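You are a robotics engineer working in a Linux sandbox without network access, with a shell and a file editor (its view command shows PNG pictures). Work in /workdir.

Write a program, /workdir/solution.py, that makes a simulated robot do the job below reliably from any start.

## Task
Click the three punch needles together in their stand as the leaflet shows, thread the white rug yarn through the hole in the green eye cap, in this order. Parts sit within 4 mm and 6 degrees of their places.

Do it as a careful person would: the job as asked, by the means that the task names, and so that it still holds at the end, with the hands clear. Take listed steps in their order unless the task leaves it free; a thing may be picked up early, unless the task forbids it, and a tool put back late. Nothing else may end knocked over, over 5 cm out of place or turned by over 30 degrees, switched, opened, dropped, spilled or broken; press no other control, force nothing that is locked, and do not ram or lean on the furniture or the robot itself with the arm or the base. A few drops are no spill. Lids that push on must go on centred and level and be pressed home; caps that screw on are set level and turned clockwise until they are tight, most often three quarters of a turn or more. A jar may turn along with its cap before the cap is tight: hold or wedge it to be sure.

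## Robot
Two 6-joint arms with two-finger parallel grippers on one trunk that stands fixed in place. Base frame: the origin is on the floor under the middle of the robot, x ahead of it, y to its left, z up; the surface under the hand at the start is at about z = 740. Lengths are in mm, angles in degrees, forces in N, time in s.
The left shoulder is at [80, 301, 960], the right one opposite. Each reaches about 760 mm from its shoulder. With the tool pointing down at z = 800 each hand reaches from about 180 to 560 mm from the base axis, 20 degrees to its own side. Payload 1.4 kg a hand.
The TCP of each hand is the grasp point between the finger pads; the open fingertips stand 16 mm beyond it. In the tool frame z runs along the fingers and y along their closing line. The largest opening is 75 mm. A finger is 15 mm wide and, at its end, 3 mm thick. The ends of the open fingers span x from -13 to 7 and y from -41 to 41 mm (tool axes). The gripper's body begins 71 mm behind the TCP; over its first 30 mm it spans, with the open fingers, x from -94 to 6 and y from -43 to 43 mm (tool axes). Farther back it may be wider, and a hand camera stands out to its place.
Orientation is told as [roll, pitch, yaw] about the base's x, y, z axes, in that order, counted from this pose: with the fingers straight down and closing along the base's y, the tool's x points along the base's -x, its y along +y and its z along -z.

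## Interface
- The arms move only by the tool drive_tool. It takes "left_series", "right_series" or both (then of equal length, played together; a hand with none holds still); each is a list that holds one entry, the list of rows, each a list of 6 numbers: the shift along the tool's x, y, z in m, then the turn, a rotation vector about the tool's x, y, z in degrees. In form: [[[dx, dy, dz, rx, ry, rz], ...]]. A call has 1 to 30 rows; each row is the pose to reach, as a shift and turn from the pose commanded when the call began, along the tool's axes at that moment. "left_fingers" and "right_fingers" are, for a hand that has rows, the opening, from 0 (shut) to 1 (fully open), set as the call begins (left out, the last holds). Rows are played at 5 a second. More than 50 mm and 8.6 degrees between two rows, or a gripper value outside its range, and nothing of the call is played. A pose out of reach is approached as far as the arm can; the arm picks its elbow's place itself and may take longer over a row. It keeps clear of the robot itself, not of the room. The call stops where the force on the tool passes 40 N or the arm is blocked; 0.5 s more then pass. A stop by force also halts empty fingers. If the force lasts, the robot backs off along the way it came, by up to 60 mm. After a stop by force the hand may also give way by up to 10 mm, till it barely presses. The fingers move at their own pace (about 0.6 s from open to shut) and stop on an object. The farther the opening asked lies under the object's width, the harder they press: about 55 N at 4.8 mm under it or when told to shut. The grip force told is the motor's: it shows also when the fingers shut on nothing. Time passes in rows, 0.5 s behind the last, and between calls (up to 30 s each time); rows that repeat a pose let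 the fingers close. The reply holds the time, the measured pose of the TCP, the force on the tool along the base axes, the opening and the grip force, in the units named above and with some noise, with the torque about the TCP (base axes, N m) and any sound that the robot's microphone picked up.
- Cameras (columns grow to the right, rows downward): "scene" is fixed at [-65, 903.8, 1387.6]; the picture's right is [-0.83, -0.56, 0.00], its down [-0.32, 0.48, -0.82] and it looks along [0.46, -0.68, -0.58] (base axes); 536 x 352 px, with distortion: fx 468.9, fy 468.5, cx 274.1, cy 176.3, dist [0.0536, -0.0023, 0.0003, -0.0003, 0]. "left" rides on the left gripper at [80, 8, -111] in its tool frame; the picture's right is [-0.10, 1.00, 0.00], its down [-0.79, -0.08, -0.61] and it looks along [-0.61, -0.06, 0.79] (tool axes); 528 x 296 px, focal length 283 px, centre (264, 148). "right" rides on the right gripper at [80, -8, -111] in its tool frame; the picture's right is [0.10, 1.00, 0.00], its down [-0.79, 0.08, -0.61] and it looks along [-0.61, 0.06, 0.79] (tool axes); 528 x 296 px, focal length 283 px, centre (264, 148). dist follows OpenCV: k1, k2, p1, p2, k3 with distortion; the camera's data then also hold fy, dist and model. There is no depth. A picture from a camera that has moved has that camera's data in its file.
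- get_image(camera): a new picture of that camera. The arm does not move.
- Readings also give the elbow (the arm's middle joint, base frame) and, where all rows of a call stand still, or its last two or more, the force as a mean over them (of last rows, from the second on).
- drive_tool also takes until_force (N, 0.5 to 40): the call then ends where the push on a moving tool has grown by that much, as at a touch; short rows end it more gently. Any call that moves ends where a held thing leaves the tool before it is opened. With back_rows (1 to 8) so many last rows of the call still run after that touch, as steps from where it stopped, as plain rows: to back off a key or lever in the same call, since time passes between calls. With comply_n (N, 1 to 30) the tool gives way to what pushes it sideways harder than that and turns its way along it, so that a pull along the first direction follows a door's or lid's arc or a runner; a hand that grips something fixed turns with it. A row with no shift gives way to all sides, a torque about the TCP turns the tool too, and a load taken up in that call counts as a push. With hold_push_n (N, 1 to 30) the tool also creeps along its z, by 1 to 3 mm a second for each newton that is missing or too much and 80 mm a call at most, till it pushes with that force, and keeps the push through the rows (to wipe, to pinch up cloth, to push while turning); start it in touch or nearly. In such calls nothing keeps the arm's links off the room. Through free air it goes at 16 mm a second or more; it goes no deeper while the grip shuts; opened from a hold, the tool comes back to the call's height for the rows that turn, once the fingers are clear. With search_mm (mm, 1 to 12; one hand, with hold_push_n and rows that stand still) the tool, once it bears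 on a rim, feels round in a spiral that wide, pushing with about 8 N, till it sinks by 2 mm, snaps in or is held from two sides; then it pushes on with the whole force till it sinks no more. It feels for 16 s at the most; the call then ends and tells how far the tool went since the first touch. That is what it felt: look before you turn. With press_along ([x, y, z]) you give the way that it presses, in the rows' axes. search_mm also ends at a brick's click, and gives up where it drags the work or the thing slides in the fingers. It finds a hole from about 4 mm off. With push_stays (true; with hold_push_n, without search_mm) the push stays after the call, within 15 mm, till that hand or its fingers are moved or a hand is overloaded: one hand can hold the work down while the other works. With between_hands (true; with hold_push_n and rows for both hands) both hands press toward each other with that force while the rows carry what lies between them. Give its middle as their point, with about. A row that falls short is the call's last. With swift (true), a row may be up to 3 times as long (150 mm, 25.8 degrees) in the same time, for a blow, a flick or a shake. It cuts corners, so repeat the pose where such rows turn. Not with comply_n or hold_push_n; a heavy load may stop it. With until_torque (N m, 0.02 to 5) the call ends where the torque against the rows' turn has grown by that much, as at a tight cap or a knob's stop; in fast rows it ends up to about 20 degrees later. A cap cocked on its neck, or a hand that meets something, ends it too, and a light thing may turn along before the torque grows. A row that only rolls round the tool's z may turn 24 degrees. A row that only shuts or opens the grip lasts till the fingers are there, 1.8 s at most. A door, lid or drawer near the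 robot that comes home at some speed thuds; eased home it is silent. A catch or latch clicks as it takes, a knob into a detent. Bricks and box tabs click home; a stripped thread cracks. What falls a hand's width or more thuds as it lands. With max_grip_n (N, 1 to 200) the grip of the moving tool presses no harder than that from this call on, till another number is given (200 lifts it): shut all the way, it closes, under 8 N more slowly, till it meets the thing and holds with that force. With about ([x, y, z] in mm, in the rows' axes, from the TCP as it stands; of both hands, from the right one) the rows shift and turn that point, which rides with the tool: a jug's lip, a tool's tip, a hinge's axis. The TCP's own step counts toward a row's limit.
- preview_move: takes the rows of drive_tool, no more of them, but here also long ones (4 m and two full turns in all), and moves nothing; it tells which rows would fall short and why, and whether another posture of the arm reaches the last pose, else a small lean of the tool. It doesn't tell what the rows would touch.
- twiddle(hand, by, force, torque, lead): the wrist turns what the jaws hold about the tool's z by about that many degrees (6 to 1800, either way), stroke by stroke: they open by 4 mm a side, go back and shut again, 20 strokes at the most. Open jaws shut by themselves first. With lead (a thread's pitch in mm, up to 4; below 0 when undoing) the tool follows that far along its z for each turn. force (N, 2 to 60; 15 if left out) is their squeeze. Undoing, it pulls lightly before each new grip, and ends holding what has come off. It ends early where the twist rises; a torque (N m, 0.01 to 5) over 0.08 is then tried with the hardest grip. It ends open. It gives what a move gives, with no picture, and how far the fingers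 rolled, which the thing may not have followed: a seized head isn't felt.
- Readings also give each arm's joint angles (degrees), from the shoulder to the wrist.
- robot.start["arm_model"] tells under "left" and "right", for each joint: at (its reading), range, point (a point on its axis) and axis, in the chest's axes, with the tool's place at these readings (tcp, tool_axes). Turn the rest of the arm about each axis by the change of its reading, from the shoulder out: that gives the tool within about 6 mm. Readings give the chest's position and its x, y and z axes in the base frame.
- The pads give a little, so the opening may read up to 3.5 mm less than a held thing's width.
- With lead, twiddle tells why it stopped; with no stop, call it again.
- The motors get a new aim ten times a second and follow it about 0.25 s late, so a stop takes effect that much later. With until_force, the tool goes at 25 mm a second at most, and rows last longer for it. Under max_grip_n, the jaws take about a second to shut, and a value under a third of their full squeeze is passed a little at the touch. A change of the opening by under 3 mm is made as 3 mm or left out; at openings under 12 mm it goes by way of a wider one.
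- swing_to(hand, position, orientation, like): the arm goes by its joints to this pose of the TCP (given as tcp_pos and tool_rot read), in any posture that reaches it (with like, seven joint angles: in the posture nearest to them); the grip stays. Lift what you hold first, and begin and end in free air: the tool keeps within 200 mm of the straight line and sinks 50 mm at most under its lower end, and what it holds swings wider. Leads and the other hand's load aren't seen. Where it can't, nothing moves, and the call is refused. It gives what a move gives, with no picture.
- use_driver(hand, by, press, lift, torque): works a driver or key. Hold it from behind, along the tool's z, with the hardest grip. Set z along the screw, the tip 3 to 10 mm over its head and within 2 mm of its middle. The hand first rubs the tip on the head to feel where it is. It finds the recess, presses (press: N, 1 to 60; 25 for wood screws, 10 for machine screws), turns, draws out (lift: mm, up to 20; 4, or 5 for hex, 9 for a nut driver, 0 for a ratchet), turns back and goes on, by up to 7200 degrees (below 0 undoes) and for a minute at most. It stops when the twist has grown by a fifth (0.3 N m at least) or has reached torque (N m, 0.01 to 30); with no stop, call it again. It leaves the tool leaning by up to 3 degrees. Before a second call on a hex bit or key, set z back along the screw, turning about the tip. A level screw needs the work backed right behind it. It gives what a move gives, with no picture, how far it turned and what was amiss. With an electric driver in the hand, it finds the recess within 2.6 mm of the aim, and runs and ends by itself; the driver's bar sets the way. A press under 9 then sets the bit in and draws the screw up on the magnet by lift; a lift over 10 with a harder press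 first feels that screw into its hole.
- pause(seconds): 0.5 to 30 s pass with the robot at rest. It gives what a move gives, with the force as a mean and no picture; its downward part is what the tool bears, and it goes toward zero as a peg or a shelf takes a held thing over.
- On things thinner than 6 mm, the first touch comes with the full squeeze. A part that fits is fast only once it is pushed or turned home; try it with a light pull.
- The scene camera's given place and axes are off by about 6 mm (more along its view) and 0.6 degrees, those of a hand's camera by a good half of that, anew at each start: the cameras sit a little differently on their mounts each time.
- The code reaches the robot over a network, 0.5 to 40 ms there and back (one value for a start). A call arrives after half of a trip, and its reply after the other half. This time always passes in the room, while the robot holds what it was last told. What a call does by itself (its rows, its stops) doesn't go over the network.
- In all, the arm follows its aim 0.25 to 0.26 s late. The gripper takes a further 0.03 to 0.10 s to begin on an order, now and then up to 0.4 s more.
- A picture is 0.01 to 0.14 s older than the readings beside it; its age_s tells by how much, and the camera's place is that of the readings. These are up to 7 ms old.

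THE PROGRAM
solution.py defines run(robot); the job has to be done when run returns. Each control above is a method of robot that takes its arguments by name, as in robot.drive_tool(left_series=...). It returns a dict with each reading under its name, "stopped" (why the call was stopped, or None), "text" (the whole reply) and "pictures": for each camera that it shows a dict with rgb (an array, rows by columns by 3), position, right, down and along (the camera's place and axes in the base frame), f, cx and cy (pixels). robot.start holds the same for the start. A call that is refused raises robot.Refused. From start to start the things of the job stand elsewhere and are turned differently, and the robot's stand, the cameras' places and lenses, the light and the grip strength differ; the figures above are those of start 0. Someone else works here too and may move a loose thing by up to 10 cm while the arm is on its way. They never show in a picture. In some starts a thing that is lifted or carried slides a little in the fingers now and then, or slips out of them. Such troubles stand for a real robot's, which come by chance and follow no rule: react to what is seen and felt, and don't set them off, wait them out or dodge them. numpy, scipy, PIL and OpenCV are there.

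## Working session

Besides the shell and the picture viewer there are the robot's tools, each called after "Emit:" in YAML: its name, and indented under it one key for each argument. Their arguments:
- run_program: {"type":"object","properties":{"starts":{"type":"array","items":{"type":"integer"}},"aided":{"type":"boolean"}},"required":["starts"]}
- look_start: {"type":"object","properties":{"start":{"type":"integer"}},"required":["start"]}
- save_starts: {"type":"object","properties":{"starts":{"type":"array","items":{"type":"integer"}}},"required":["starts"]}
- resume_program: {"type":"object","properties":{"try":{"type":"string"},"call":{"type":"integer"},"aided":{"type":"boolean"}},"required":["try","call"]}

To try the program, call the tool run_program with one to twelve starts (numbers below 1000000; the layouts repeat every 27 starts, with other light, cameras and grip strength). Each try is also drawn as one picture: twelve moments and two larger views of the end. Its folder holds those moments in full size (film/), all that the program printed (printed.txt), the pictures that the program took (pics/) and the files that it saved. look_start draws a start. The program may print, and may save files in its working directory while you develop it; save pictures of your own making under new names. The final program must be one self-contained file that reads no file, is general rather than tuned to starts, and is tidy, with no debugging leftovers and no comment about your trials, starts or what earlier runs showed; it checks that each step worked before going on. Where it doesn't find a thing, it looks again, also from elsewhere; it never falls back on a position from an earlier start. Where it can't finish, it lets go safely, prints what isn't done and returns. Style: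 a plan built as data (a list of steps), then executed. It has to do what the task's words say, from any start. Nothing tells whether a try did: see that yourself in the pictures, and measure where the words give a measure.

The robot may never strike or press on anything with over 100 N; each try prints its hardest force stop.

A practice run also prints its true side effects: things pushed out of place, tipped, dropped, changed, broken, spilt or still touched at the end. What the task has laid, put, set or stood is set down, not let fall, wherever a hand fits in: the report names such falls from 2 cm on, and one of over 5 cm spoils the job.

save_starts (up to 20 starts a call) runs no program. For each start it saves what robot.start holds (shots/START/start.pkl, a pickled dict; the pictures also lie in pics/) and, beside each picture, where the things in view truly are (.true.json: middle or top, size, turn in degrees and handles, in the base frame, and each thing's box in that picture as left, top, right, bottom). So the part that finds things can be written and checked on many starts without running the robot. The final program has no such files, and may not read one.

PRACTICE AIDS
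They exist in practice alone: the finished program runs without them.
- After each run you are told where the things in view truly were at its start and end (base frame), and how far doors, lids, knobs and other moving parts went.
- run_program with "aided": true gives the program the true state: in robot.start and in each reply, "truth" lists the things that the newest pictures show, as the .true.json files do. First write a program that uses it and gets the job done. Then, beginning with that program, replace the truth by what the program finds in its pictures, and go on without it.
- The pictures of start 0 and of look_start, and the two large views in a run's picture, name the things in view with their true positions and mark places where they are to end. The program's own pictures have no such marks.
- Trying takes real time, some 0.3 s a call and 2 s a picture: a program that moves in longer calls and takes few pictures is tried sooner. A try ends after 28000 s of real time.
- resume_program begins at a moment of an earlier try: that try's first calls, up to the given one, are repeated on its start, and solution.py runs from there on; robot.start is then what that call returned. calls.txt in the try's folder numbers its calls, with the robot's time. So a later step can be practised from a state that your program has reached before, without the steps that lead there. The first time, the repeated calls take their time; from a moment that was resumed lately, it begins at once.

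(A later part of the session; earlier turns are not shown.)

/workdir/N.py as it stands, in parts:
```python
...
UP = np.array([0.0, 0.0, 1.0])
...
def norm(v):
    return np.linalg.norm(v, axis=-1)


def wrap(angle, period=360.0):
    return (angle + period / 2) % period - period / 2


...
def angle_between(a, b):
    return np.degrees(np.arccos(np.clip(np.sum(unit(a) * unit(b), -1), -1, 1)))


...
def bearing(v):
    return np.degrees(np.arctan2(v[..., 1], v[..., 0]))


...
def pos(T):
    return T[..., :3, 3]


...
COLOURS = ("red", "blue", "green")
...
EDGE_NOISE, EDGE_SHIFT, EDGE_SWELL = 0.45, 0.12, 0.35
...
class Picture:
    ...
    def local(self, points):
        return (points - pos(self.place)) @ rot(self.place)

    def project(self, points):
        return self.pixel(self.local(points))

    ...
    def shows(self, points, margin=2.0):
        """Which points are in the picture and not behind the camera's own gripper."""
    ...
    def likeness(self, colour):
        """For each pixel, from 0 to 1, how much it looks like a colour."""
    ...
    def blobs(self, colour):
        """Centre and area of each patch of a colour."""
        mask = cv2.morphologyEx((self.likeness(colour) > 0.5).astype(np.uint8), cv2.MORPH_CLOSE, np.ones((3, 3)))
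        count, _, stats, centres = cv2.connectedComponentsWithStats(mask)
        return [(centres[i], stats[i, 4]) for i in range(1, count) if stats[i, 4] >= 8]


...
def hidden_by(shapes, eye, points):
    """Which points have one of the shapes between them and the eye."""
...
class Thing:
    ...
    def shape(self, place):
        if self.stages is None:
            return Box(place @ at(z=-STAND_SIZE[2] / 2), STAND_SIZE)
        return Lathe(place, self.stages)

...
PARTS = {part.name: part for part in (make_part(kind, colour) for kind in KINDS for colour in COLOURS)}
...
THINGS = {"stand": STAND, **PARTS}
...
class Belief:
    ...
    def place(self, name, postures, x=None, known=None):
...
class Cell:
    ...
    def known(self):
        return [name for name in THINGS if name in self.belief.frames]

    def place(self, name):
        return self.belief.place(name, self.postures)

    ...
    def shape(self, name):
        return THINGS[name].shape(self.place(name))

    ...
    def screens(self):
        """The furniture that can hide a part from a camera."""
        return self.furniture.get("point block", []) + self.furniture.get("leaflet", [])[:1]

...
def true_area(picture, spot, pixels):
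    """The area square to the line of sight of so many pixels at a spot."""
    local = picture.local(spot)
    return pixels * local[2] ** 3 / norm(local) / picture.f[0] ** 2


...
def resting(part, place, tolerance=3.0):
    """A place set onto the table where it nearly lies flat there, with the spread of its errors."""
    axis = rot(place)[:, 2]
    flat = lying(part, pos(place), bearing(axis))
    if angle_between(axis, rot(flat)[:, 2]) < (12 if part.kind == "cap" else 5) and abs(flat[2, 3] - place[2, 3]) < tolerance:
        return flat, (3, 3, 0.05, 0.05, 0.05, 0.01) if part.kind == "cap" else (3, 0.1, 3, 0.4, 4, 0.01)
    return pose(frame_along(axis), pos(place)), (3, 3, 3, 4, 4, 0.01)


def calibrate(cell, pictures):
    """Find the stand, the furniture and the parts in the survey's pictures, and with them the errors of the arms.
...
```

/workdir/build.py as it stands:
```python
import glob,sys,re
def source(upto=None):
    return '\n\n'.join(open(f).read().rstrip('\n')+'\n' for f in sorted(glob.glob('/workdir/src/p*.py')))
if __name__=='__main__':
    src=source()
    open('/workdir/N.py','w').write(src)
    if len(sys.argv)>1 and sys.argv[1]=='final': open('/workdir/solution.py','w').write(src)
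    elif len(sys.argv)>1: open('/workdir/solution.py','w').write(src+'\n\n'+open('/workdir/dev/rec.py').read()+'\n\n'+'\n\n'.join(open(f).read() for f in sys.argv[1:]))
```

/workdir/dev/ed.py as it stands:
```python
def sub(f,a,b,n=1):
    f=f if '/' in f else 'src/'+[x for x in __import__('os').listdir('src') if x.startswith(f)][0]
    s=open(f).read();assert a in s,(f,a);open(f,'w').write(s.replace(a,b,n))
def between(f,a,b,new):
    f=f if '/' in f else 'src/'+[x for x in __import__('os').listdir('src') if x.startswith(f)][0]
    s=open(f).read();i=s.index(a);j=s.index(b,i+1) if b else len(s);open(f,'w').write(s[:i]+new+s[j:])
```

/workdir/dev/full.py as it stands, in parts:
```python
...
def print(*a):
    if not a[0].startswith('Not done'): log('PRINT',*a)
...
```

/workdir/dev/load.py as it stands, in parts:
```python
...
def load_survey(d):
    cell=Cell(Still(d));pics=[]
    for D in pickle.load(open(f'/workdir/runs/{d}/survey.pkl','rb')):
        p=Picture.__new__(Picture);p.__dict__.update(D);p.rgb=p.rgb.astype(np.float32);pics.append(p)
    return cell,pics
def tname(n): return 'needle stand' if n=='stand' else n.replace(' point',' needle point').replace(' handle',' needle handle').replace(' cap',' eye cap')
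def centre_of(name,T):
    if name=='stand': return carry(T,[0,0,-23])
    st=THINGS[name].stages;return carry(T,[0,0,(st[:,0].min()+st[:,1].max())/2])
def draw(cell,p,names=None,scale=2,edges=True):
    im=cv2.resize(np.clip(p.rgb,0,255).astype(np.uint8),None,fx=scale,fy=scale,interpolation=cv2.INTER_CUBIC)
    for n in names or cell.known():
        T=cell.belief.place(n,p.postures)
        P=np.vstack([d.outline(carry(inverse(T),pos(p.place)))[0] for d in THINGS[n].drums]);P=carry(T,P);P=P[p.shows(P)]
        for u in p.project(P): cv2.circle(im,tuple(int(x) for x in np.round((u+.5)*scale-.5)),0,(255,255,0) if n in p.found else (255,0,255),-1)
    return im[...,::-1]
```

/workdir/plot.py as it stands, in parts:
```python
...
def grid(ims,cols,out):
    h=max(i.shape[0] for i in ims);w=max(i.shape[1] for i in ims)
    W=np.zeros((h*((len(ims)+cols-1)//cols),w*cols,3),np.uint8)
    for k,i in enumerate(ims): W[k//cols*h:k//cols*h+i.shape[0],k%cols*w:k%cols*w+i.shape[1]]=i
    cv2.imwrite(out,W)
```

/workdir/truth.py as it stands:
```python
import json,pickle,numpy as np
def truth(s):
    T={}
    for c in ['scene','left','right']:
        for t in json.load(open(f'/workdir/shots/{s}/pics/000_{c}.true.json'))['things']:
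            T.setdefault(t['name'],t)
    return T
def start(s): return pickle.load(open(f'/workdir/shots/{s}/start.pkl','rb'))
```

```bash
cd /workdir; cat src/p6_arm.py src/p4_things.py
```

```text
# ---------------------------------------------------------------- moving an arm

DEAD_BAND = np.array([0.25, 0.85, 0.48, 0.46, 0.39, 0.39])  # degrees by which friction holds a joint off its aim
PLAY = np.array([0.19, 0.06, 0.02, 0.04, 0.08, 0.08])  # degrees of slack behind the motor
SCATTER = np.array([0.12, 0.2, 0.15, 0.18, 0.12, 0.12])  # degrees by which a short step of a joint misses
STRICT, LAX = np.array([1, 1, 0.6, 0.7, 0.7, 0.5]), np.array([1, 1, 1, 0.1, 0.1, 0.1])  # weights on shift and turn
STIFFNESS = np.radians([75.0, 75, 75, 15, 11, 11])  # N m for each degree
FULL_GAP = 75.0


class Trouble(Exception):
    """A step did not work out; undone names what has to be done over because of that."""

    def __init__(self, words, undone=None):
        super().__init__(words)
        self.undone = undone


class Arm:
    """Drives one arm along true paths, making up for the friction and slack of its joints."""

    def __init__(self, robot, hand, belief):
        self.robot, self.hand, self.belief = robot, hand, belief
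        self.slack, self.snaps, self.bumps, self.grip = np.zeros(6), 0, [], None
        self.read(robot.start)
        self.aim = self.motor.copy()
        self.opening = self.gap

    def read(self, reply):
        def reading(name):
            return reply[f"{self.hand}_{name}"]

        self.told = pose(told_rotation(reading("tool_rot")), reading("tcp_pos"))
        self.motor = np.delete(reading("joint angles"), 2)
        self.sharpen(self.told)
        self.gap = reading("finger_gap")
        self.force = np.array(reply.get(f"{self.hand}_mean force") or reading("ft_force"))
        self.torque = np.array(reading("ft_torque"))
        self.text = reply["text"]
        self.snaps += "snap" in str(reply.get("heard"))

    def sharpen(self, told):
        """A told pose gives the joint angles more finely than their own readings."""
        exact = solve_joints(self.hand, told)
        if np.all(np.abs(exact - self.motor) < 0.6):
            self.motor = exact

    @property
    def q(self):
        return self.motor - self.slack

    @property
    def tool(self):
        return self.belief.tool(self.hand, self.q)

    def joints_for(self, T, near=None):
        """Joint angles that put the true tool at poses T; NaN where there are none."""
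        q = np.broadcast_to(self.q if near is None else near, T.shape[:-2] + (6,))
        for _ in range(4):
            found = solve_joints(self.hand, T @ inverse(self.belief.tool(self.hand, q)) @ forward(self.hand, q))
            q = np.where(np.isnan(found), q, found)
        return found

    def send(self, aims, **options):
        """Play joint aims as rows, with more between those that lie too far apart."""
        aims = np.vstack([self.aim, aims])
        steps = offset_of(forward(self.hand, aims[:-1]), forward(self.hand, aims[1:]))
        counts = 1 + np.maximum(norm(steps[:, :3]) / 44, norm(steps[:, 3:]) / 7.6).astype(int)
        aims = np.vstack([np.linspace(a, b, count + 1)[1:] for a, b, count in zip(aims, aims[1:], counts)])
        for rows in np.split(aims, range(30, len(aims), 30)):
            before = self.motor
            moves = offset_of(forward(self.hand, self.aim), forward(self.hand, rows)) * [1e-3, 1e-3, 1e-3, 1, 1, 1]
            reply = self.robot.drive_tool(**{f"{self.hand}_series": [moves.tolist()]}, **options)
            self.read(reply)
            self.slack = np.clip(self.slack + self.motor - before, -PLAY, PLAY)
            self.belief.travel(self.hand, np.abs(self.motor - before).sum())
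            self.aim = rows[-1].copy()
            if reply["stopped"] or "out of reach" in self.text:
                self.aim = self.motor.copy()
                self.bumps.append(self.tool)
                raise Trouble(f"the {self.hand} arm stopped short")

    def follow(self, path, free=True, **options):
        """Take the joints through a path, a row for each of its points; free says that it ends in free air."""
        for begin in range(0, len(path), 29):
            lead = np.clip(self.aim - self.q, -DEAD_BAND - PLAY, DEAD_BAND + PLAY)
            turning, run, aims = self.q, np.zeros(6), []
            for q in path[begin:begin + 29]:
                step = np.where(np.abs(q - turning) > 0.03, q - turning, 0)
                lead = np.where(step != 0, np.sign(step) * (DEAD_BAND + PLAY), lead)
                run = np.where(step * run < 0, step, run + step)
                turning = turning + step
                aims.append(turning + lead)
            self.send(np.array(aims + aims[-1:]), **options)
            self.slack = np.where(np.abs(run) > 0.6, np.sign(run) * PLAY, self.slack)
            if begin + 29 >= len(path):
                self.come_to_rest()
            if free and norm(self.force) < 8:
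                off = self.motor + (np.abs(run) > 0.6) * np.sign(run) * DEAD_BAND - self.aim
                usual = np.where(np.abs(run) > 0.6, 0.3, DEAD_BAND + 0.3)
                self.aim += off - np.clip(off, -usual, usual)

    def paced(self, path, pace):
        """Rows along a finely divided joint path, easing in and out; pace is the longest step in mm."""
        tools = forward(self.hand, path)
        steps = offset_of(tools[:-1], tools[1:])
        effort = np.max([norm(steps[:, :3]) / pace, norm(steps[:, 3:]) / min(5.8, 0.4 * pace),
                         np.abs(np.diff(path, axis=0)).max(-1) / 8], 0)
        done = np.concatenate([[0], np.cumsum(effort + 1e-9)])
        count = int(done[-1] + 1.5) + 1
        speed = np.minimum(1, np.minimum(np.arange(count) + 0.8, np.arange(count)[::-1] + 0.8) / 2)
        marks = np.cumsum(speed) / speed.sum() * done[-1]
        return np.column_stack([np.interp(marks, done, angles) for angles in path.T])

    def swing(self, stations, pace=32.0):
        """Go by the joints through the given postures."""
        rows, last = [], self.q
        for q in stations:
            rows.append(self.paced(np.linspace(last, q, 24), pace))
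            last = q
        self.follow(np.vstack(rows))

    def slide(self, *goals, pace=12.0, **options):
        """Take the tool along straight lines through true poses."""
        rows, last = [], self.tool
        for goal in goals:
            path = self.joints_for(blend(last, goal, np.linspace(0, 1, 16)))
            if not joint_room(path[1:]).min() > -1.5:
                raise Trouble(f"the {self.hand} arm cannot reach along that line")
            rows.append(self.paced(path, pace))
            last = goal
        self.follow(np.vstack(rows), **options)

    def miss(self, goal, point):
        """The shift of a point of the tool and the turn, in base axes, that are still missing to a true pose."""
        return np.concatenate([carry(goal, point) - carry(self.tool, point), turn_of(rot(goal) @ rot(self.tool).T)])

    def rates(self, point):
        """Shift of a point of the tool (mm) and turn (degrees) in base axes for a degree of each joint."""
        J = jacobian(self.hand, self.q)
        lever = spin(rot(self.tool), point)
        return np.vstack([np.radians(1000 * J[:3] + np.cross(J[3:].T, lever).T), J[3:]])

    def creep(self, goal, point=(0, 0, 0), weights=STRICT, rows=1):
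        """One short step toward a true pose, by as few joints as will do, since each one that moves adds scatter."""
        J, miss = self.rates(point) * weights[:, None], self.miss(goal, point) * weights
        used = np.array(list(itertools.product((0, 1), repeat=6)))
        steps = np.linalg.pinv(J * used[:, None]) @ miss * used
        step = steps[np.argmin(norm(steps @ J.T - miss) ** 2 + used @ (SCATTER * norm(J.T)) ** 2)]
        way, lead = np.sign(step), self.aim - self.motor
        lead = np.where(way * lead > 0.6 * DEAD_BAND, lead, way * DEAD_BAND)
        taut = np.where(step != 0, self.q + way * PLAY + lead, self.aim)
        if step.any():
            self.send(np.linspace(taut + step, taut, rows)[::-1])

    def settle(self, goal, point=(0, 0, 0), within=0.6, weights=STRICT, give=0.0):
        """Creep on until a point of the tool is where a true pose has it; each try is content with a little less.

        Where the tool bears on something, the pose rises by up to give.
        """
        for allowed in within + 0.07 * np.arange(16):
            if norm(self.miss(goal, point) * weights * [1, 1, 1, 0.6, 0.6, 0.6]) < allowed:
                break
            if give > 0 and self.force[2] > 6:
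                goal, give = shifted(goal, 1.2 * UP), give - 1.2
            self.creep(goal, point, weights)
            if norm(self.force) > 12 and norm(self.miss(goal, point)[:3]) > 2.5:
                self.bumps.append(self.tool)
                raise Trouble(f"something is in the way of the {self.hand} hand")

    def lean(self, force, goal, point):
        """One step toward pressing straight down with a force at a point of the tool, which keeps the goal's attitude."""
        J = self.rates(point)
        torque = np.degrees(J[:3].T @ np.clip(self.force - force * UP, -5, 5)) / 1000
        upright = np.linalg.solve(J, self.miss(goal, point) * [0.3, 0.3, 0, 0.5, 0.5, 0.5])
        aims = np.linspace(self.aim, self.aim + 0.7 * torque / STIFFNESS + upright, 4)
        self.send(aims[[1, 2, 3, 3, 3, 3]])

    def hold_still(self, rows=3, **options):
        self.send(np.tile(self.aim, (rows, 1)), **options)

    def come_to_rest(self):
        """A stretched arm goes on swaying after a move."""
        for _ in range(4 if self.q[2] < 48 else 0):
            before = self.motor
            self.hold_still(2)
            if np.abs(self.motor - before).max() < 0.4:
                break

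    def set_fingers(self, opening, **options):
        self.opening = opening
        self.hold_still(1, **{f"{self.hand}_fingers": float(np.clip(opening / FULL_GAP, 0, 1))}, **options)
# ---------------------------------------------------------------- the things of the job

STAND_SIZE = np.array([240.0, 90.0, 46.0])
STAND_TOP = TABLE + STAND_SIZE[2]
BLOCK_SIZE = np.array([160.0, 48.0, 40.0])
HOLES = {"red": (-75.0, 8.0), "blue": (0.0, 8.0), "green": (75.0, 8.0)}
NEEDLE = {"red": 27.0, "blue": 31.0, "green": 34.0}
KINDS = ("point", "handle", "cap")
EYE_CENTRE, EYE_RADIUS = 13.0, 5.5
EYED = "green cap"


@dataclass
class Thing:
    """A rigid thing: what the cameras look for and the room it takes; its z is up when assembled."""
    name: str
    kind: str
    colour: str
    drums: list
    stages: np.ndarray = None

    def shape(self, place):
        if self.stages is None:
            return Box(place @ at(z=-STAND_SIZE[2] / 2), STAND_SIZE)
        return Lathe(place, self.stages)

    def middles(self):
        return np.array([(*drum.at, (drum.low + drum.high) / 2) for drum in self.drums])

    def trace(self, picture, place, span, shapes=()):
        own = [] if self.stages is None else [Lathe(place, self.stages + [0.4, -0.4, -0.8])]
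        return Edges(picture, place, self.drums, span, [*shapes, *own])

    def lowest(self, place):
        """The height of its lowest point."""
        rise = place[..., 2, 2, None]
        low, high, radius = self.stages.T
        return place[..., 2, 3] + (np.minimum(low * rise, high * rise) - radius * np.sqrt(1.000001 - rise**2)).min(-1)


def make_part(kind, colour):
    if kind == "point":
        tip = -7 - NEEDLE[colour]
        drums = [Drum(colour, -6.8, 6.8, 7.6), Drum("grey", tip + 2, -8, 1.5, "rod"), Drum("grey", 8, 16, 3, "rod")]
        stages = [(tip, -7, 1.5), (-7, 7, 8), (7, 17, 3)]
    elif kind == "handle":
        drums = [Drum(colour, -6.5, 9.5, 9.8, "band"), Drum(colour, -36.5, -32.3, 14.4, "band", slants=(48, 180))]
        stages = [(-45, -40, 7), (-40, -36.5, 11), (-36.5, -32.3, 14.4), (-32.3, -26, 11), (-26, -6.5, 8.6),
                  (-6.5, 9.5, 9.8), (9.5, 31, 8.4), (31, 38, 11.5), (38, 45, 5)]
    else:
        drums = [Drum(colour, -6.2, 6.2, 12.1, bevel=1)]
        stages = [(-6.5, 6.5, 12), (6.5, 19.5, 1.5)]
    return Thing(f"{colour} {kind}", kind, colour, drums, np.array(stages, float))


PARTS = {part.name: part for part in (make_part(kind, colour) for kind in KINDS for colour in COLOURS)}
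STAND = Thing("stand", "stand", "", [Drum(colour, 0, 0, radius, "disc", HOLES[colour], bare=bare) for colour in COLOURS
                                     for radius, bare in ((18, False), (9, True))])
THINGS = {"stand": STAND, **PARTS}


def part_balls(part, place):
    """Balls that cover a part."""
    balls = []
    for low, high, radius in part.stages:
        inset = min(radius, (high - low) / 2)
        for z in np.linspace(low + inset, high - inset, 1 + int((high - low) / 7)):
            if radius < 1.6 * inset:
                balls.append((0, 0, z, radius))
            else:
                balls += [(*heading(a)[:2] * (radius - inset), z, inset) for a in range(0, 360, 45)]
    balls = np.array(balls, float)
    return np.column_stack([carry(place, balls[:, :3]), balls[:, 3]])


def eye_roll(picture, place, limit):
    """The roll, within a limit, that turns a cap's x along the hole of its eye."""
    rgb = cv2.GaussianBlur(picture.rgb, (0, 0), 0.5)
    steel = np.clip(1.2 - 2.2 * (rgb.max(-1) - rgb.min(-1)) / (rgb.max(-1) + 25), 0, 1)
    ring = EYE_CENTRE * UP + EYE_RADIUS * heading(np.arange(-50.0, 231, 10))[:, [2, 0, 1]]
    rolls, shifts = np.arange(-90.0, 90, 2), np.array(list(itertools.product(np.linspace(-1.2, 1.2, 5), repeat=2)))
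    on, left, right = (lookup(steel, picture.project(carry(rolled(place, rolls), ring + [side, 0, 0]))
                              + shifts[:, None, None]).mean(-1) for side in (0, -2.6, 2.6))
    scores = ndimage.gaussian_filter1d((on - (left + right) / 4).max(0), 1.5, mode="wrap")
    return rolls[np.where(np.abs(rolls) <= limit, scores, -1).argmax()]
```

View /workdir/v/f18.png

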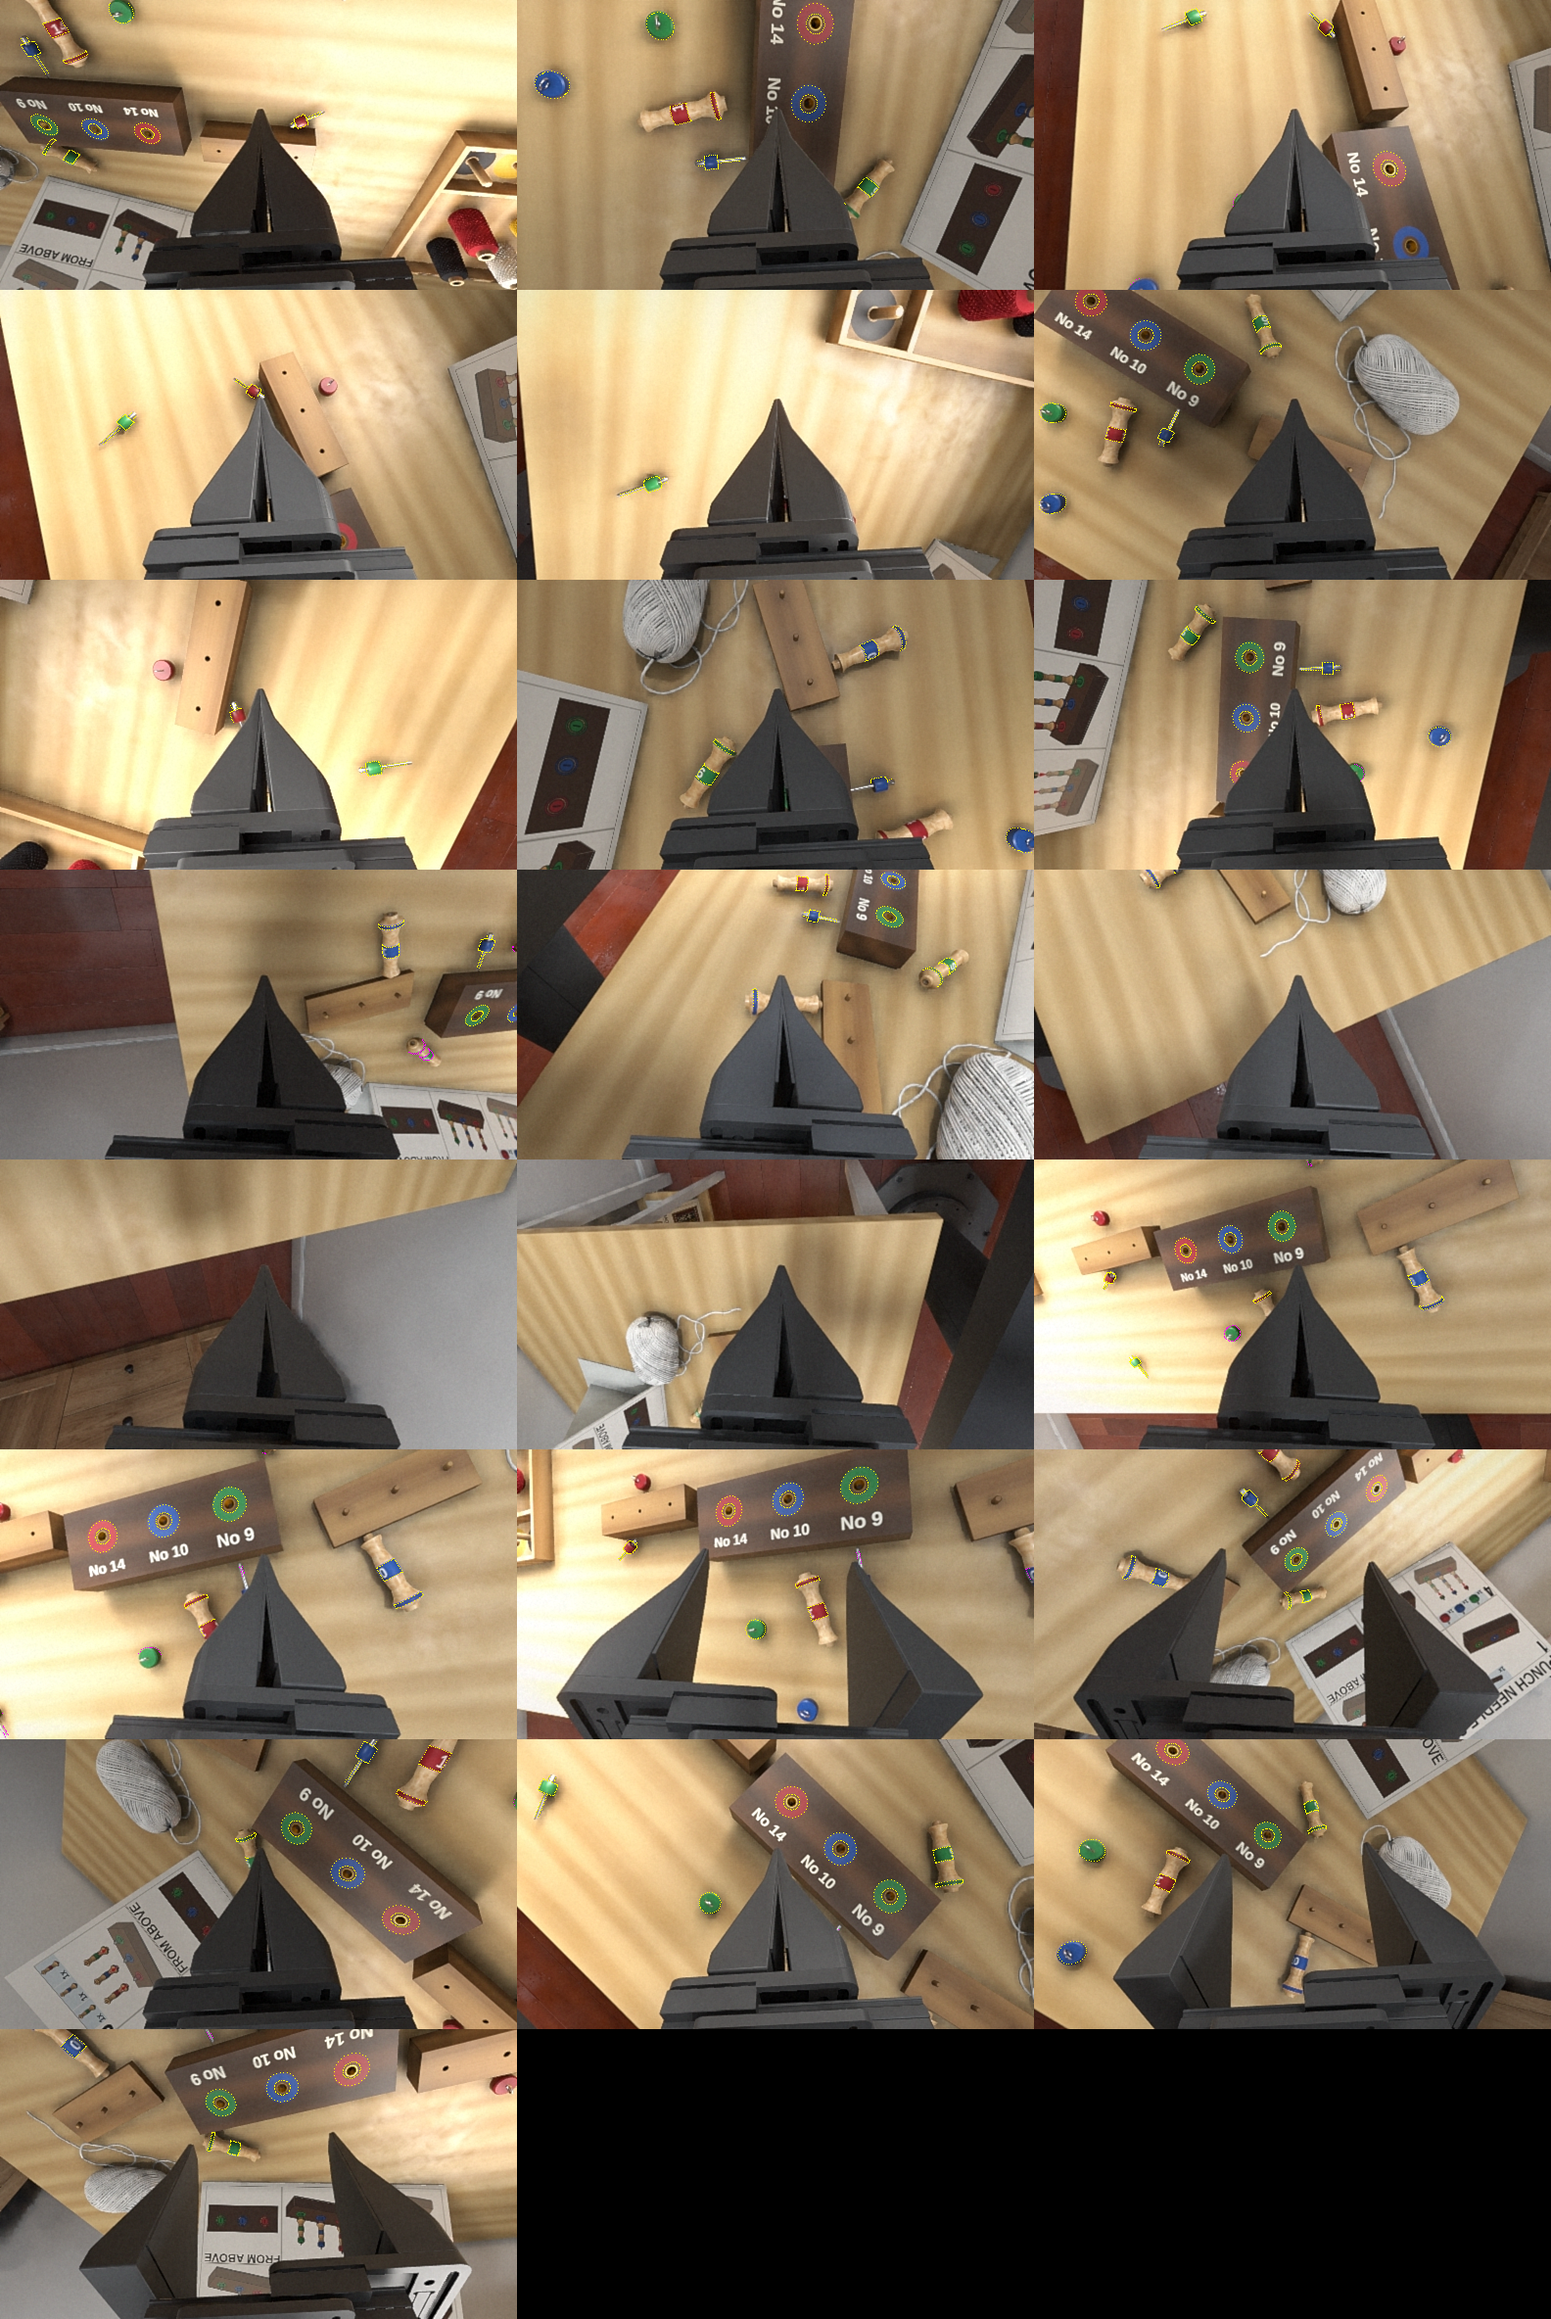

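```bash
cd /workdir; sed -n 1,215p src/p3_sight.py
```

```text
# ---------------------------------------------------------------- pictures and outlines

COLOURS = ("red", "blue", "green")
TINT_MIX = {"red": (1, -1.75, 0.75), "green": (-0.7, 1, -0.3), "blue": (-0.74, -0.26, 1),
            "grey": (-1, 0, 1), "black": (-1, -0.3, 0.5)}
TINT_LEVEL = {"red": 0.30, "green": 0.16, "blue": 0.22}
EDGE_NOISE, EDGE_SHIFT, EDGE_SWELL = 0.45, 0.12, 0.35


def tint(rgb, colour):
    """How far a pixel departs from wood toward a colour; linear in the pixel."""
    return rgb @ np.array(TINT_MIX[colour], np.float32)


def lookup(image, pixels):
    """Values of an image at fractional pixels."""
    flat = np.asarray(pixels, np.float32).reshape(-1, 2)
    padded = np.zeros((-(-len(flat) // 256) * 256, 2), np.float32)
    padded[:len(flat)] = flat
    values = cv2.remap(image, padded.reshape(-1, 256, 2), None, cv2.INTER_LINEAR, borderMode=cv2.BORDER_REPLICATE)
    return values.reshape((len(padded),) + image.shape[2:])[:len(flat)].reshape(np.shape(pixels)[:-1] + image.shape[2:])


class Picture:
    """One camera picture with its lens; camera axes are right, down, along."""

    def __init__(self, data, camera):
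        self.camera = camera
        self.rgb = np.asarray(data["rgb"], np.float32)
        self.f = np.array([data["f"], data.get("fy", data["f"])], float)
        self.centre = np.array([data["cx"], data["cy"]], float) - 0.5
        if "dist" in data:
            K = np.array([[self.f[0], 0, self.centre[0]], [0, self.f[1], self.centre[1]], [0, 0, 1]])
            self.rgb = cv2.undistort(self.rgb, K, np.array(data["dist"], float))
        u, _, vt = np.linalg.svd(np.column_stack([data["right"], data["down"], data["along"]]))
        self.told = pose(u @ vt, data["position"])
        self.place = self.told
        self.size = np.array(self.rgb.shape[1::-1])
        self.postures, self.gap, self.screens, self.maps = {}, 0.0, [], {}
        self.found, self.missed = {}, []

    def pixel(self, points):
        """Pixels of points in the camera's frame."""
        return points[..., :2] / np.maximum(points[..., 2:], 1.0) * self.f + self.centre

    def local(self, points):
        return (points - pos(self.place)) @ rot(self.place)

    def project(self, points):
        return self.pixel(self.local(points))

    def ray(self, pixels):
        """Unit directions in the base frame."""
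        xy = (np.asarray(pixels, float) - self.centre) / self.f
        return unit(np.concatenate([xy, np.ones_like(xy[..., :1])], -1)) @ rot(self.place).T

    def on_level(self, pixels, height):
        d, eye = self.ray(pixels), pos(self.place)
        return eye + d * ((height - eye[2]) / np.minimum(d[..., 2], -1e-3))[..., None]

    def shows(self, points, margin=2.0):
        """Which points are in the picture and not behind the camera's own gripper."""
        points = self.local(points)
        uv = self.pixel(points)
        seen = (points[..., 2] > 20) & (uv > margin).all(-1) & (uv < self.size - 1 - margin).all(-1)
        for planes in self.screens:
            seen &= ~behind(planes, points)
        return seen

    def likeness(self, colour):
        """For each pixel, from 0 to 1, how much it looks like a colour."""
        if colour not in self.maps:
            rgb = cv2.GaussianBlur(self.rgb, (0, 0), 0.6)
            bright = rgb.max(-1) + 25
            share = tint(rgb, colour) / bright
            if colour == "grey":
                around = cv2.medianBlur(np.clip(-255 * share, 25, 255).astype(np.uint8), 21) / np.float32(255)
                value = 1.25 * (1 - (rgb.max(-1) - rgb.min(-1)) / bright / around)
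            elif colour == "black":
                value = (150 - bright) / 50
            else:
                if colour == "red":
                    share = np.minimum(share, 1.5 * (rgb[..., 0] - rgb[..., 2]) / bright)
                value = share / TINT_LEVEL[colour] / 2
            self.maps[colour] = np.clip(value, 0, 1).astype(np.float32)
        return self.maps[colour]

    def sample(self, colour, points):
        return lookup(self.likeness(colour), self.project(points))

    def blobs(self, colour):
        """Centre and area of each patch of a colour."""
        mask = cv2.morphologyEx((self.likeness(colour) > 0.5).astype(np.uint8), cv2.MORPH_CLOSE, np.ones((3, 3)))
        count, _, stats, centres = cv2.connectedComponentsWithStats(mask)
        return [(centres[i], stats[i, 4]) for i in range(1, count) if stats[i, 4] >= 8]


def behind(planes, points):
    """Whether the lines from the origin to the points pass through a convex body."""
    rate = points @ planes[:, :3].T
    limit = -planes[:, 3] / np.where(np.abs(rate) < 1e-9, 1e-9, rate)
    return np.where(rate < 0, limit, 0).max(-1) < np.minimum(np.where(rate >= 0, limit, 1).min(-1), 1)


def gripper_screens(mount, gap):
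    """The fingers and their rail as convex bodies in the frame of their camera."""
    finger = np.array([(6.5, 0, 16), (-9, 0, 16), (6.5, 3.2, 16), (-9, 3.2, 16), (-43, 0, -35), (8, 0, -48),
                       (8, 21.5, -48), (-50, 18, -42), (-94, 0, -63), (-94, 23, -63), (8, 0, -63), (8, 23, -63)])
    bodies = [(finger + [0, gap / 2 - 0.3, 0]) * [1, side, 1] for side in (-1, 1)]
    bodies.append(np.array(list(itertools.product((-94, 9), (-max(44, gap / 2 + 24), max(44, gap / 2 + 24)), (-57, -95)))))
    return [np.unique(ConvexHull(carry(inverse(mount), body)).equations.round(5), axis=0) for body in bodies]


def hidden_by(shapes, eye, points):
    """Which points have one of the shapes between them and the eye."""
    hidden = np.zeros(len(points), bool)
    if len(points):
        way = unit(eye - points)
        samples = points[:, None] + way[:, None] * np.geomspace(2, 220, 26)[:, None]
        for shape in shapes:
            centre, size = shape.bounds()
            along = np.maximum(np.sum((centre - points) * way, -1), 0)
            near = norm(points + along[:, None] * way - centre) < size
            if near.any():
                hidden[near] |= shape.distance(samples[near]).min(-1) < -0.4
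    return hidden


@dataclass
class Drum:
    """A coloured cylinder about a thing's z: solid, a band, a rod or a flat disc."""
    colour: str
    low: float
    high: float
    radius: float
    kind: str = "solid"
    at: tuple = (0.0, 0.0)
    slants: tuple = (0, 180)  # the angles from its axis under which its outline can be relied on
    bare: bool = False  # the colour lies round it and not on it
    bevel: float = 0.0

    def outline(self, eye):
        """Points and tangents of the colour's border seen from eye, and points inside it."""
        origin = np.array([*self.at, 0.0])
        eye = eye - origin
        facing = math.degrees(math.atan2(eye[1], eye[0]))
        half = math.degrees(math.acos(min(1.0, self.radius / max(math.hypot(eye[0], eye[1]), 1e-6))))
        angles = facing + np.arange(-174.0, 180, 12)
        front = np.abs(angles - facing) < half
        points, tangents = [np.zeros((0, 3))], [np.zeros((0, 3))]
        steep = abs(eye[2]) > math.hypot(eye[0], eye[1])
        for z, sign in ((self.high, 1), (self.low, -1)):
            if self.kind == "disc":
                keep = np.full(len(angles), sign > 0)
            elif self.kind == "solid" and sign * (eye[2] - z) > 0:
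                keep = ~front
            else:
                keep = front & (self.kind != "rod")
            points.append(heading(angles[keep]) * (self.radius - self.bevel * (not steep)) + (z - sign * self.bevel * steep) * UP)
            tangents.append(heading(angles[keep] + 90))
        if self.high - self.low > 2 and half > 15:
            heights = np.linspace(self.low, self.high, 2 + max(2, int((self.high - self.low) / 2.2)))[1:-1]
            for side in (-half, half):
                points.append(heading(facing + side) * self.radius + heights[:, None] * UP)
                tangents.append(np.tile(UP, (len(heights), 1)))
        count = None if self.slants[0] <= angle_between(eye, UP) <= self.slants[1] else 0
        points, tangents = np.vstack(points)[:count], np.vstack(tangents)[:count]
        inside = np.where(tangents[:, 2:] > 0, points * UP, (self.low + self.high) / 2 * UP)
        if self.kind == "band":
            inside += 0.9 * points * [1, 1, 0] * (tangents[:, 2:] == 0)
        if self.bare:
            inside = 2 * points - inside
        return points + origin, tangents, inside + origin

    def patches(self):
        """Middles of small patches of the surface, and their normals times their areas."""
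        ring = heading(np.arange(0, 360, 90 if self.kind == "rod" else 30))
        count = max(1, round((self.high - self.low) / 4))
        heights = self.low + (np.arange(count) + 0.5) * (self.high - self.low) / count
        points = [ring * self.radius * (0.3 if self.kind == "rod" else 1) + z * UP for z in heights]
        areas = [ring * 2 * np.pi * self.radius * (self.high - self.low) / count / len(ring)] * count
        for (z, sign), share in itertools.product(((self.high, 1), (self.low, -1)), (0.5, 0.87)):
            if self.kind == "solid":
                points.append(ring * self.radius * share + z * UP)
                areas.append(np.tile(sign * UP * np.pi * self.radius**2 / 2 / len(ring), (len(ring), 1)))
        return np.vstack(points), np.vstack(areas)


@dataclass
class Seam:
    """A fixed piece of outline."""
    colour: str
    points: np.ndarray
    tangents: np.ndarray
    inside: np.ndarray

    def outline(self, eye):
        return self.points, self.tangents, self.inside


def finger_seam(gap):
    """The edges of the two fingers that their camera sees against the table, in the tool frame."""
    tip, heel, pad = (5.6, 0, 14.9), (-8.1, 0, 14.9), (-41.2, 0, -35)
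    outer, kink, root = (5.6, 2.35, 14.9), (7.6, 6.1, -14.4), (7.4, 20.5, -48)
    lines = [(outer, kink, 6, (0, -1, 0)), (kink, root, 10, (0, -1, 0)), (tip, outer, 2, (0, 0, -1))]
    if gap > 30:
        lines += [(tip, heel, 3, (0, 1, -1)), (heel, pad, 12, (0, 1, 0))]
    rows = []
    for side, (a, b, count, inward) in itertools.product((-1, 1), lines):
        way = np.subtract(b, a)
        for point in a + np.linspace(0, 1, count + 2)[1:-1, None] * way + [0, gap / 2, 0]:
            rows.append(np.array([point, unit(way), point + inward]) * [1, side, 1])
    return Seam("black", *np.swapaxes(rows, 0, 1))
```

```bash
cd /workdir/dev; export OMP_NUM_THREADS=1 OPENBLAS_NUM_THREADS=1; cat > t_miss.py <<'E'
from load import *
import plot
d=sys.argv[1];n=sys.argv[2]
s=int(d.split('start')[1])%27;cell,pics=load_survey(d);views=calibrate(cell,pics);T=TR.truth(s)
off=centre_of('stand',cell.place('stand'))-T['needle stand']['centre']
c=np.array(T[tname(n)]['centre'])+off;print(c,T[tname(n)]['tilt'],n in cell.known())
part=PARTS[n];ims=[]
for k,p in enumerate(pics):
    if p.shows(c,3):
        u=np.round(p.project(c)).astype(int);h=24
        pad=lambda a:cv2.copyMakeBorder(a,h,h,h,h,0)[u[1]:u[1]+2*h,u[0]:u[0]+2*h]
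        a=pad(p.rgb);b=pad(p.likeness(part.colour))
        ims+=[cv2.resize(np.vstack([a,np.dstack([b*255]*3)]).clip(0,255).astype(np.uint8),None,fx=4,fy=4,interpolation=0)]
        bl=[(round(true_area(p,c,ar))) for ce,ar in p.blobs(part.colour) if norm(ce-u)<14]
        print(k,p.camera,'d',round(norm(p.local(c))),'rgb',p.rgb[u[1]+2,u[0]+3],'blobs',bl,'hidden',hidden_by(cell.screens(),pos(p.place),c[None]))
cv2.imwrite('/workdir/v/m.png',np.hstack(ims)[...,::-1])
E
python3 t_miss.py 033_start18 "red cap"
```

```text
[607.75 482.84 752.79] 0 False
2 left d 436 rgb [195. 115. 115.] blobs [289] hidden [False]
3 left d 399 rgb [229. 157. 156.] blobs [177] hidden [False]
6 left d 351 rgb [241. 173. 172.] blobs [74] hidden [False]
14 right d 589 rgb [204.  68.  73.] blobs [358] hidden [False]
16 right d 513 rgb [199.  67.  74.] blobs [364] hidden [False]
17 right d 595 rgb [179. 140. 107.] blobs [223] hidden [False]
21 left d 456 rgb [207. 155. 116.] blobs [331] hidden [False]
```

View /workdir/v/m.png

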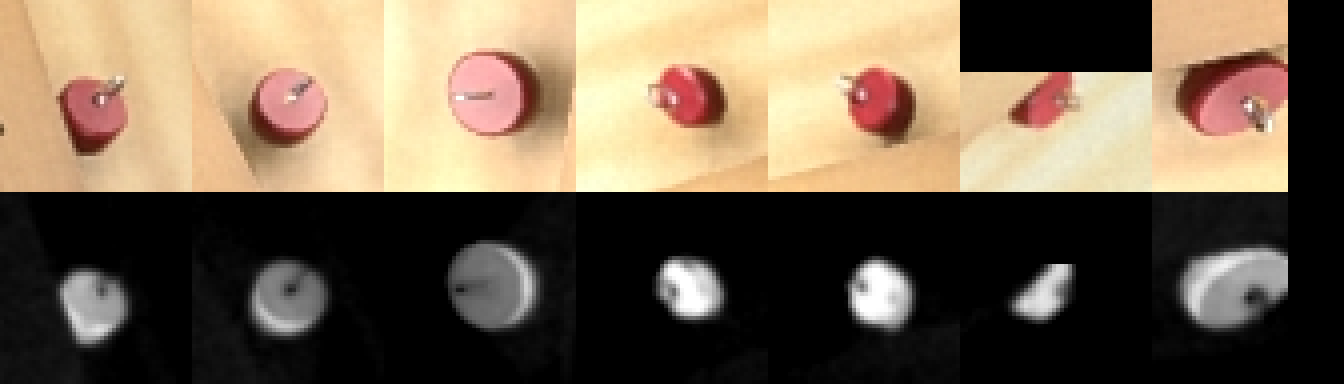

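```bash
cd /workdir/dev; export OMP_NUM_THREADS=1 OPENBLAS_NUM_THREADS=1; python3 - <<'E'
from ed import *
sub('p3','''            bright = rgb.max(-1) + 25
            share =''','''            bright = np.minimum(rgb.max(-1), GLOSS if colour in COLOURS else 255) + 25
            share =''')
sub('p3','''EDGE_NOISE, EDGE_SHIFT''','''GLOSS = 160  # what is brighter than this owes it to white gloss
EDGE_NOISE, EDGE_SHIFT''')
sub('p8_s','''< (12 if part.kind == "cap" else 5)''','''< (30 if part.kind == "cap" else 5)''')
E
cd ..; python3 build.py; ls -d runs/*/survey.pkl | cut -d/ -f2 | tr '\n' ' '; cd dev; cat > t_find.py <<'E'
from load import *
import plot
def one(d):
    s=int(d.split('start')[1])%27;cell,pics=load_survey(d);t=time.time()
    try: views=calibrate(cell,pics)
    except Trouble as e: return f'{d} {e}'
    T=TR.truth(s);out=[f'{d} {time.time()-t:.0f}s']
    for p,f in views: p.found=f
    off=centre_of('stand',cell.place('stand'))-T['needle stand']['centre']
    for n in THINGS:
        if n not in cell.known(): out.append(n+' MISSING');continue
        P=cell.place(n);e=centre_of(n,P)-T[tname(n)]['centre']-off*[1,1,0];tl=angle_between(P[:3,2],UP)-T[tname(n)]['tilt']
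        if norm(e)>3 or abs(tl)>4: out.append(f"{n}{np.round(e,1).tolist()} t{tl:.0f} v{sum(n in f for _,f in views)}")
    for n in ('point block','handle rest'):
        k=[x for x in T if n.split()[1] in x and n.split()[0] in x][0];B=cell.furniture[n][0].place
        e=(pos(B)-off-T[k]['centre'])[:2];y=wrap(bearing(B[:3,0])-T[k]['yaw'],180)
        if norm(e)>4 or abs(y)>3: out.append(f'{n} {e.round()} yaw {y:.0f}')
    if 'skein' not in cell.furniture: out.append('no skein')
    plot.grid([draw(cell,p,scale=1) for p in pics],3,f'/workdir/v/f{s}.png')
    cell.robot=None
    for a in cell.arms.values(): a.robot=None
    pickle.dump(cell,open(f'/workdir/runs/{d}/cell.pkl','wb'))
    return ' | '.join(out)
if __name__=='__main__':
    from multiprocessing import Pool
    for o in Pool(2).imap(one,[a.split('/')[-1] for a in sys.argv[1:]]): print(o)
E
python3 -c "
import sys;sys.path.insert(0,'..')
import truth;print(list(truth.truth(0)))"; timeout 550 python3 t_find.py $(ls -d ../runs/03*/survey.pkl ../runs/029*/survey.pkl 2>/dev/null| cut -d/ -f3)
```

```text
009_start0 009_start1 011_start0 011_start1 011_start12 011_start16 011_start20 011_start23 011_start3 011_start7 029_start0 029_start18 030_start0 030_start18 031_start0 031_start18 033_start1 033_start18 033_start2 033_start4 033_start7 033_start9 ['needle stand', 'red needle point', 'blue needle point', 'green needle point', 'red needle handle', 'red eye cap', 'blue needle handle', 'blue eye cap', 'green needle handle', 'green eye cap', 'white rug yarn', 'point block', 'handle rest', 'needle leaflet', 'rug wool skein']
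029_start0 15s | red point[-0.6, 0.1, 3.9] t7 v2
029_start18 15s | green cap[3.1, 0.8, 1.3] t20 v8
030_start0 16s
030_start18 15s | red cap MISSING | blue cap[1.4, -0.1, -0.6] t16 v5 | green cap[1.4, -0.2, -0.2] t15 v7
031_start0 18s
031_start18 18s | red cap MISSING | blue cap[0.9, 0.3, -1.5] t13 v5 | green cap[1.8, -0.2, 0.2] t17 v7Traceback (most recent call last):
  File "<stdin>", line 2, in <module>
  File "/workdir/dev/ed.py", line 2, in sub
    f=f if '/' in f else 'src/'+[x for x in __import__('os').listdir('src') if x.startswith(f)][0]
                                            ~~~~~~~~~~~~~~~~~~~~~~~~^^^^^^^
FileNotFoundError: [Errno 2] No such file or directory: 'src'
multiprocessing.pool.RemoteTraceback: 
"""
Traceback (most recent call last):
  File "/workdir/dev/t_find.py", line 15, in one
    k=[x for x in T if n.split()[1] in x and n.split()[0] in x][0];B=cell.furniture[n][0].place
      ~~~~~~~~~~~~~~~~~~~~~~~~~~~~~~~~~~~~~~~~~~~~~~~~~~~~~~~~~^^^
IndexError: list index out of range
"""

The above exception was the direct cause of the following exception:

Traceback (most recent call last):
  File "/workdir/dev/t_find.py", line 26, in <module>
    for o in Pool(2).imap(one,[a.split('/')[-1] for a in sys.argv[1:]]): print(o)
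             ~~~~~~~~~~~~^^^^^^^^^^^^^^^^^^^^^^^^^^^^^^^^^^^^^^^^^^^^^^
IndexError: list index out of range
```

```bash
cd /workdir/dev; export OMP_NUM_THREADS=1 OPENBLAS_NUM_THREADS=1; sed -i '1i import os; os.chdir("/workdir")' ed.py; python3 - <<'E'
from ed import *
sub('p3','''            bright = rgb.max(-1) + 25
            share =''','''            bright = np.minimum(rgb.max(-1), GLOSS if colour in COLOURS else 255) + 25
            share =''')
sub('p3','''EDGE_NOISE, EDGE_SHIFT, EDGE_SWELL =''','''GLOSS = 160  # what is brighter than this owes it to white gloss
EDGE_NOISE, EDGE_SHIFT, EDGE_SWELL =''')
sub('p8_s','''< (12 if part.kind == "cap" else 5)''','''< (30 if part.kind == "cap" else 5)''')
sub('dev/t_find.py',"k=[x for x in T if n.split()[1] in x and n.split()[0] in x][0];B=","k=n\n        if k not in T: continue\n        B=")
sub('dev/t_find.py',"        if n not in cell.known(): out","        if tname(n) not in T: out.append(n+(' ok?' if n in cell.known() else ' MISSING?'));continue\n        if n not in cell.known(): out")
E
cd ..; python3 build.py; cd dev;  timeout 570 python3 t_find.py $(ls -d ../runs/03*/survey.pkl ../runs/029*/survey.pkl ../runs/011*/survey.pkl | cut -d/ -f3)
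```

```text
011_start0 12s | red point[2.1, 2.7, -4.0] t-6 v1 | green point[1.9, -3.5, 7.7] t23 v2
011_start1 12s | blue point MISSING | blue handle MISSING
011_start12 12s | red point[-0.2, 1.4, -7.2] t0 v1 | blue point MISSING
011_start16 the stand is not in sight of both hands
011_start20 the stand is not in sight of both hands
011_start23 12s | blue cap MISSING
011_start3 the stand is not in sight of both hands
011_start7 12s | green point[7.5, 6.2, -5.4] t28 v6 | blue cap MISSING | green cap MISSING
029_start0 16s | red point[-1.0, 0.4, 5.4] t7 v2
029_start18 16s
030_start0 18s
030_start18 18s
031_start0 19s
031_start18 19s
033_start1 18s | blue point MISSING | blue handle[3.1, -0.9, 0.6] t-7 v6
033_start18 19s
033_start2 19s
033_start4 18s
033_start7 19s | green point[-0.1, 2.8, -0.4] t7 v8 | blue cap MISSING
033_start9 18s
```

```bash
cd /workdir/dev; export OMP_NUM_THREADS=1 OPENBLAS_NUM_THREADS=1; (python3 t_miss.py 033_start1 "blue point"; cp ../v/m.png ../v/m1.png;  python3 t_miss.py 033_start7 "blue cap"); python3 -c "
import cv2,numpy as np
a,b=cv2.imread('../v/m1.png'),cv2.imread('../v/m.png');w=max(a.shape[1],b.shape[1])
cv2.imwrite('../v/m.png',np.vstack([cv2.copyMakeBorder(x,0,0,0,w-x.shape[1],0) for x in (a,b)]))"
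```

```text
[639.59 498.12 747.83] 90 False
1 right d 730 rgb [228. 179. 131.] blobs [] hidden [ True]
6 left d 441 rgb [226. 174. 117.] blobs [] hidden [ True]
10 left d 328 rgb [226. 177. 117.] blobs [] hidden [ True]
12 left d 373 rgb [117.  98.  76.] blobs [62] hidden [False]
18 right d 715 rgb [228. 174. 116.] blobs [] hidden [ True]
19 right d 582 rgb [234. 180. 117.] blobs [] hidden [ True]
20 right d 678 rgb [232. 178. 124.] blobs [] hidden [ True]
[556.5  279.23 752.87] 0 False
1 right d 555 rgb [163. 145. 134.] blobs [] hidden [False]
7 left d 287 rgb [ 53.  85. 137.] blobs [393] hidden [False]
9 left d 478 rgb [ 80.  97. 137.] blobs [225] hidden [False]
11 left d 364 rgb [131. 121. 128.] blobs [268] hidden [False]
13 left d 387 rgb [137. 142. 172.] blobs [125] hidden [False]
17 left d 376 rgb [161. 151. 149.] blobs [217] hidden [False]
18 right d 526 rgb [235. 212. 196.] blobs [288] hidden [False]
19 right d 434 rgb [ 86. 120. 184.] blobs [329] hidden [False]
20 right d 452 rgb [ 92. 115. 173.] blobs [297] hidden [False]
21 right d 513 rgb [141. 120. 116.] blobs [235] hidden [False]
```

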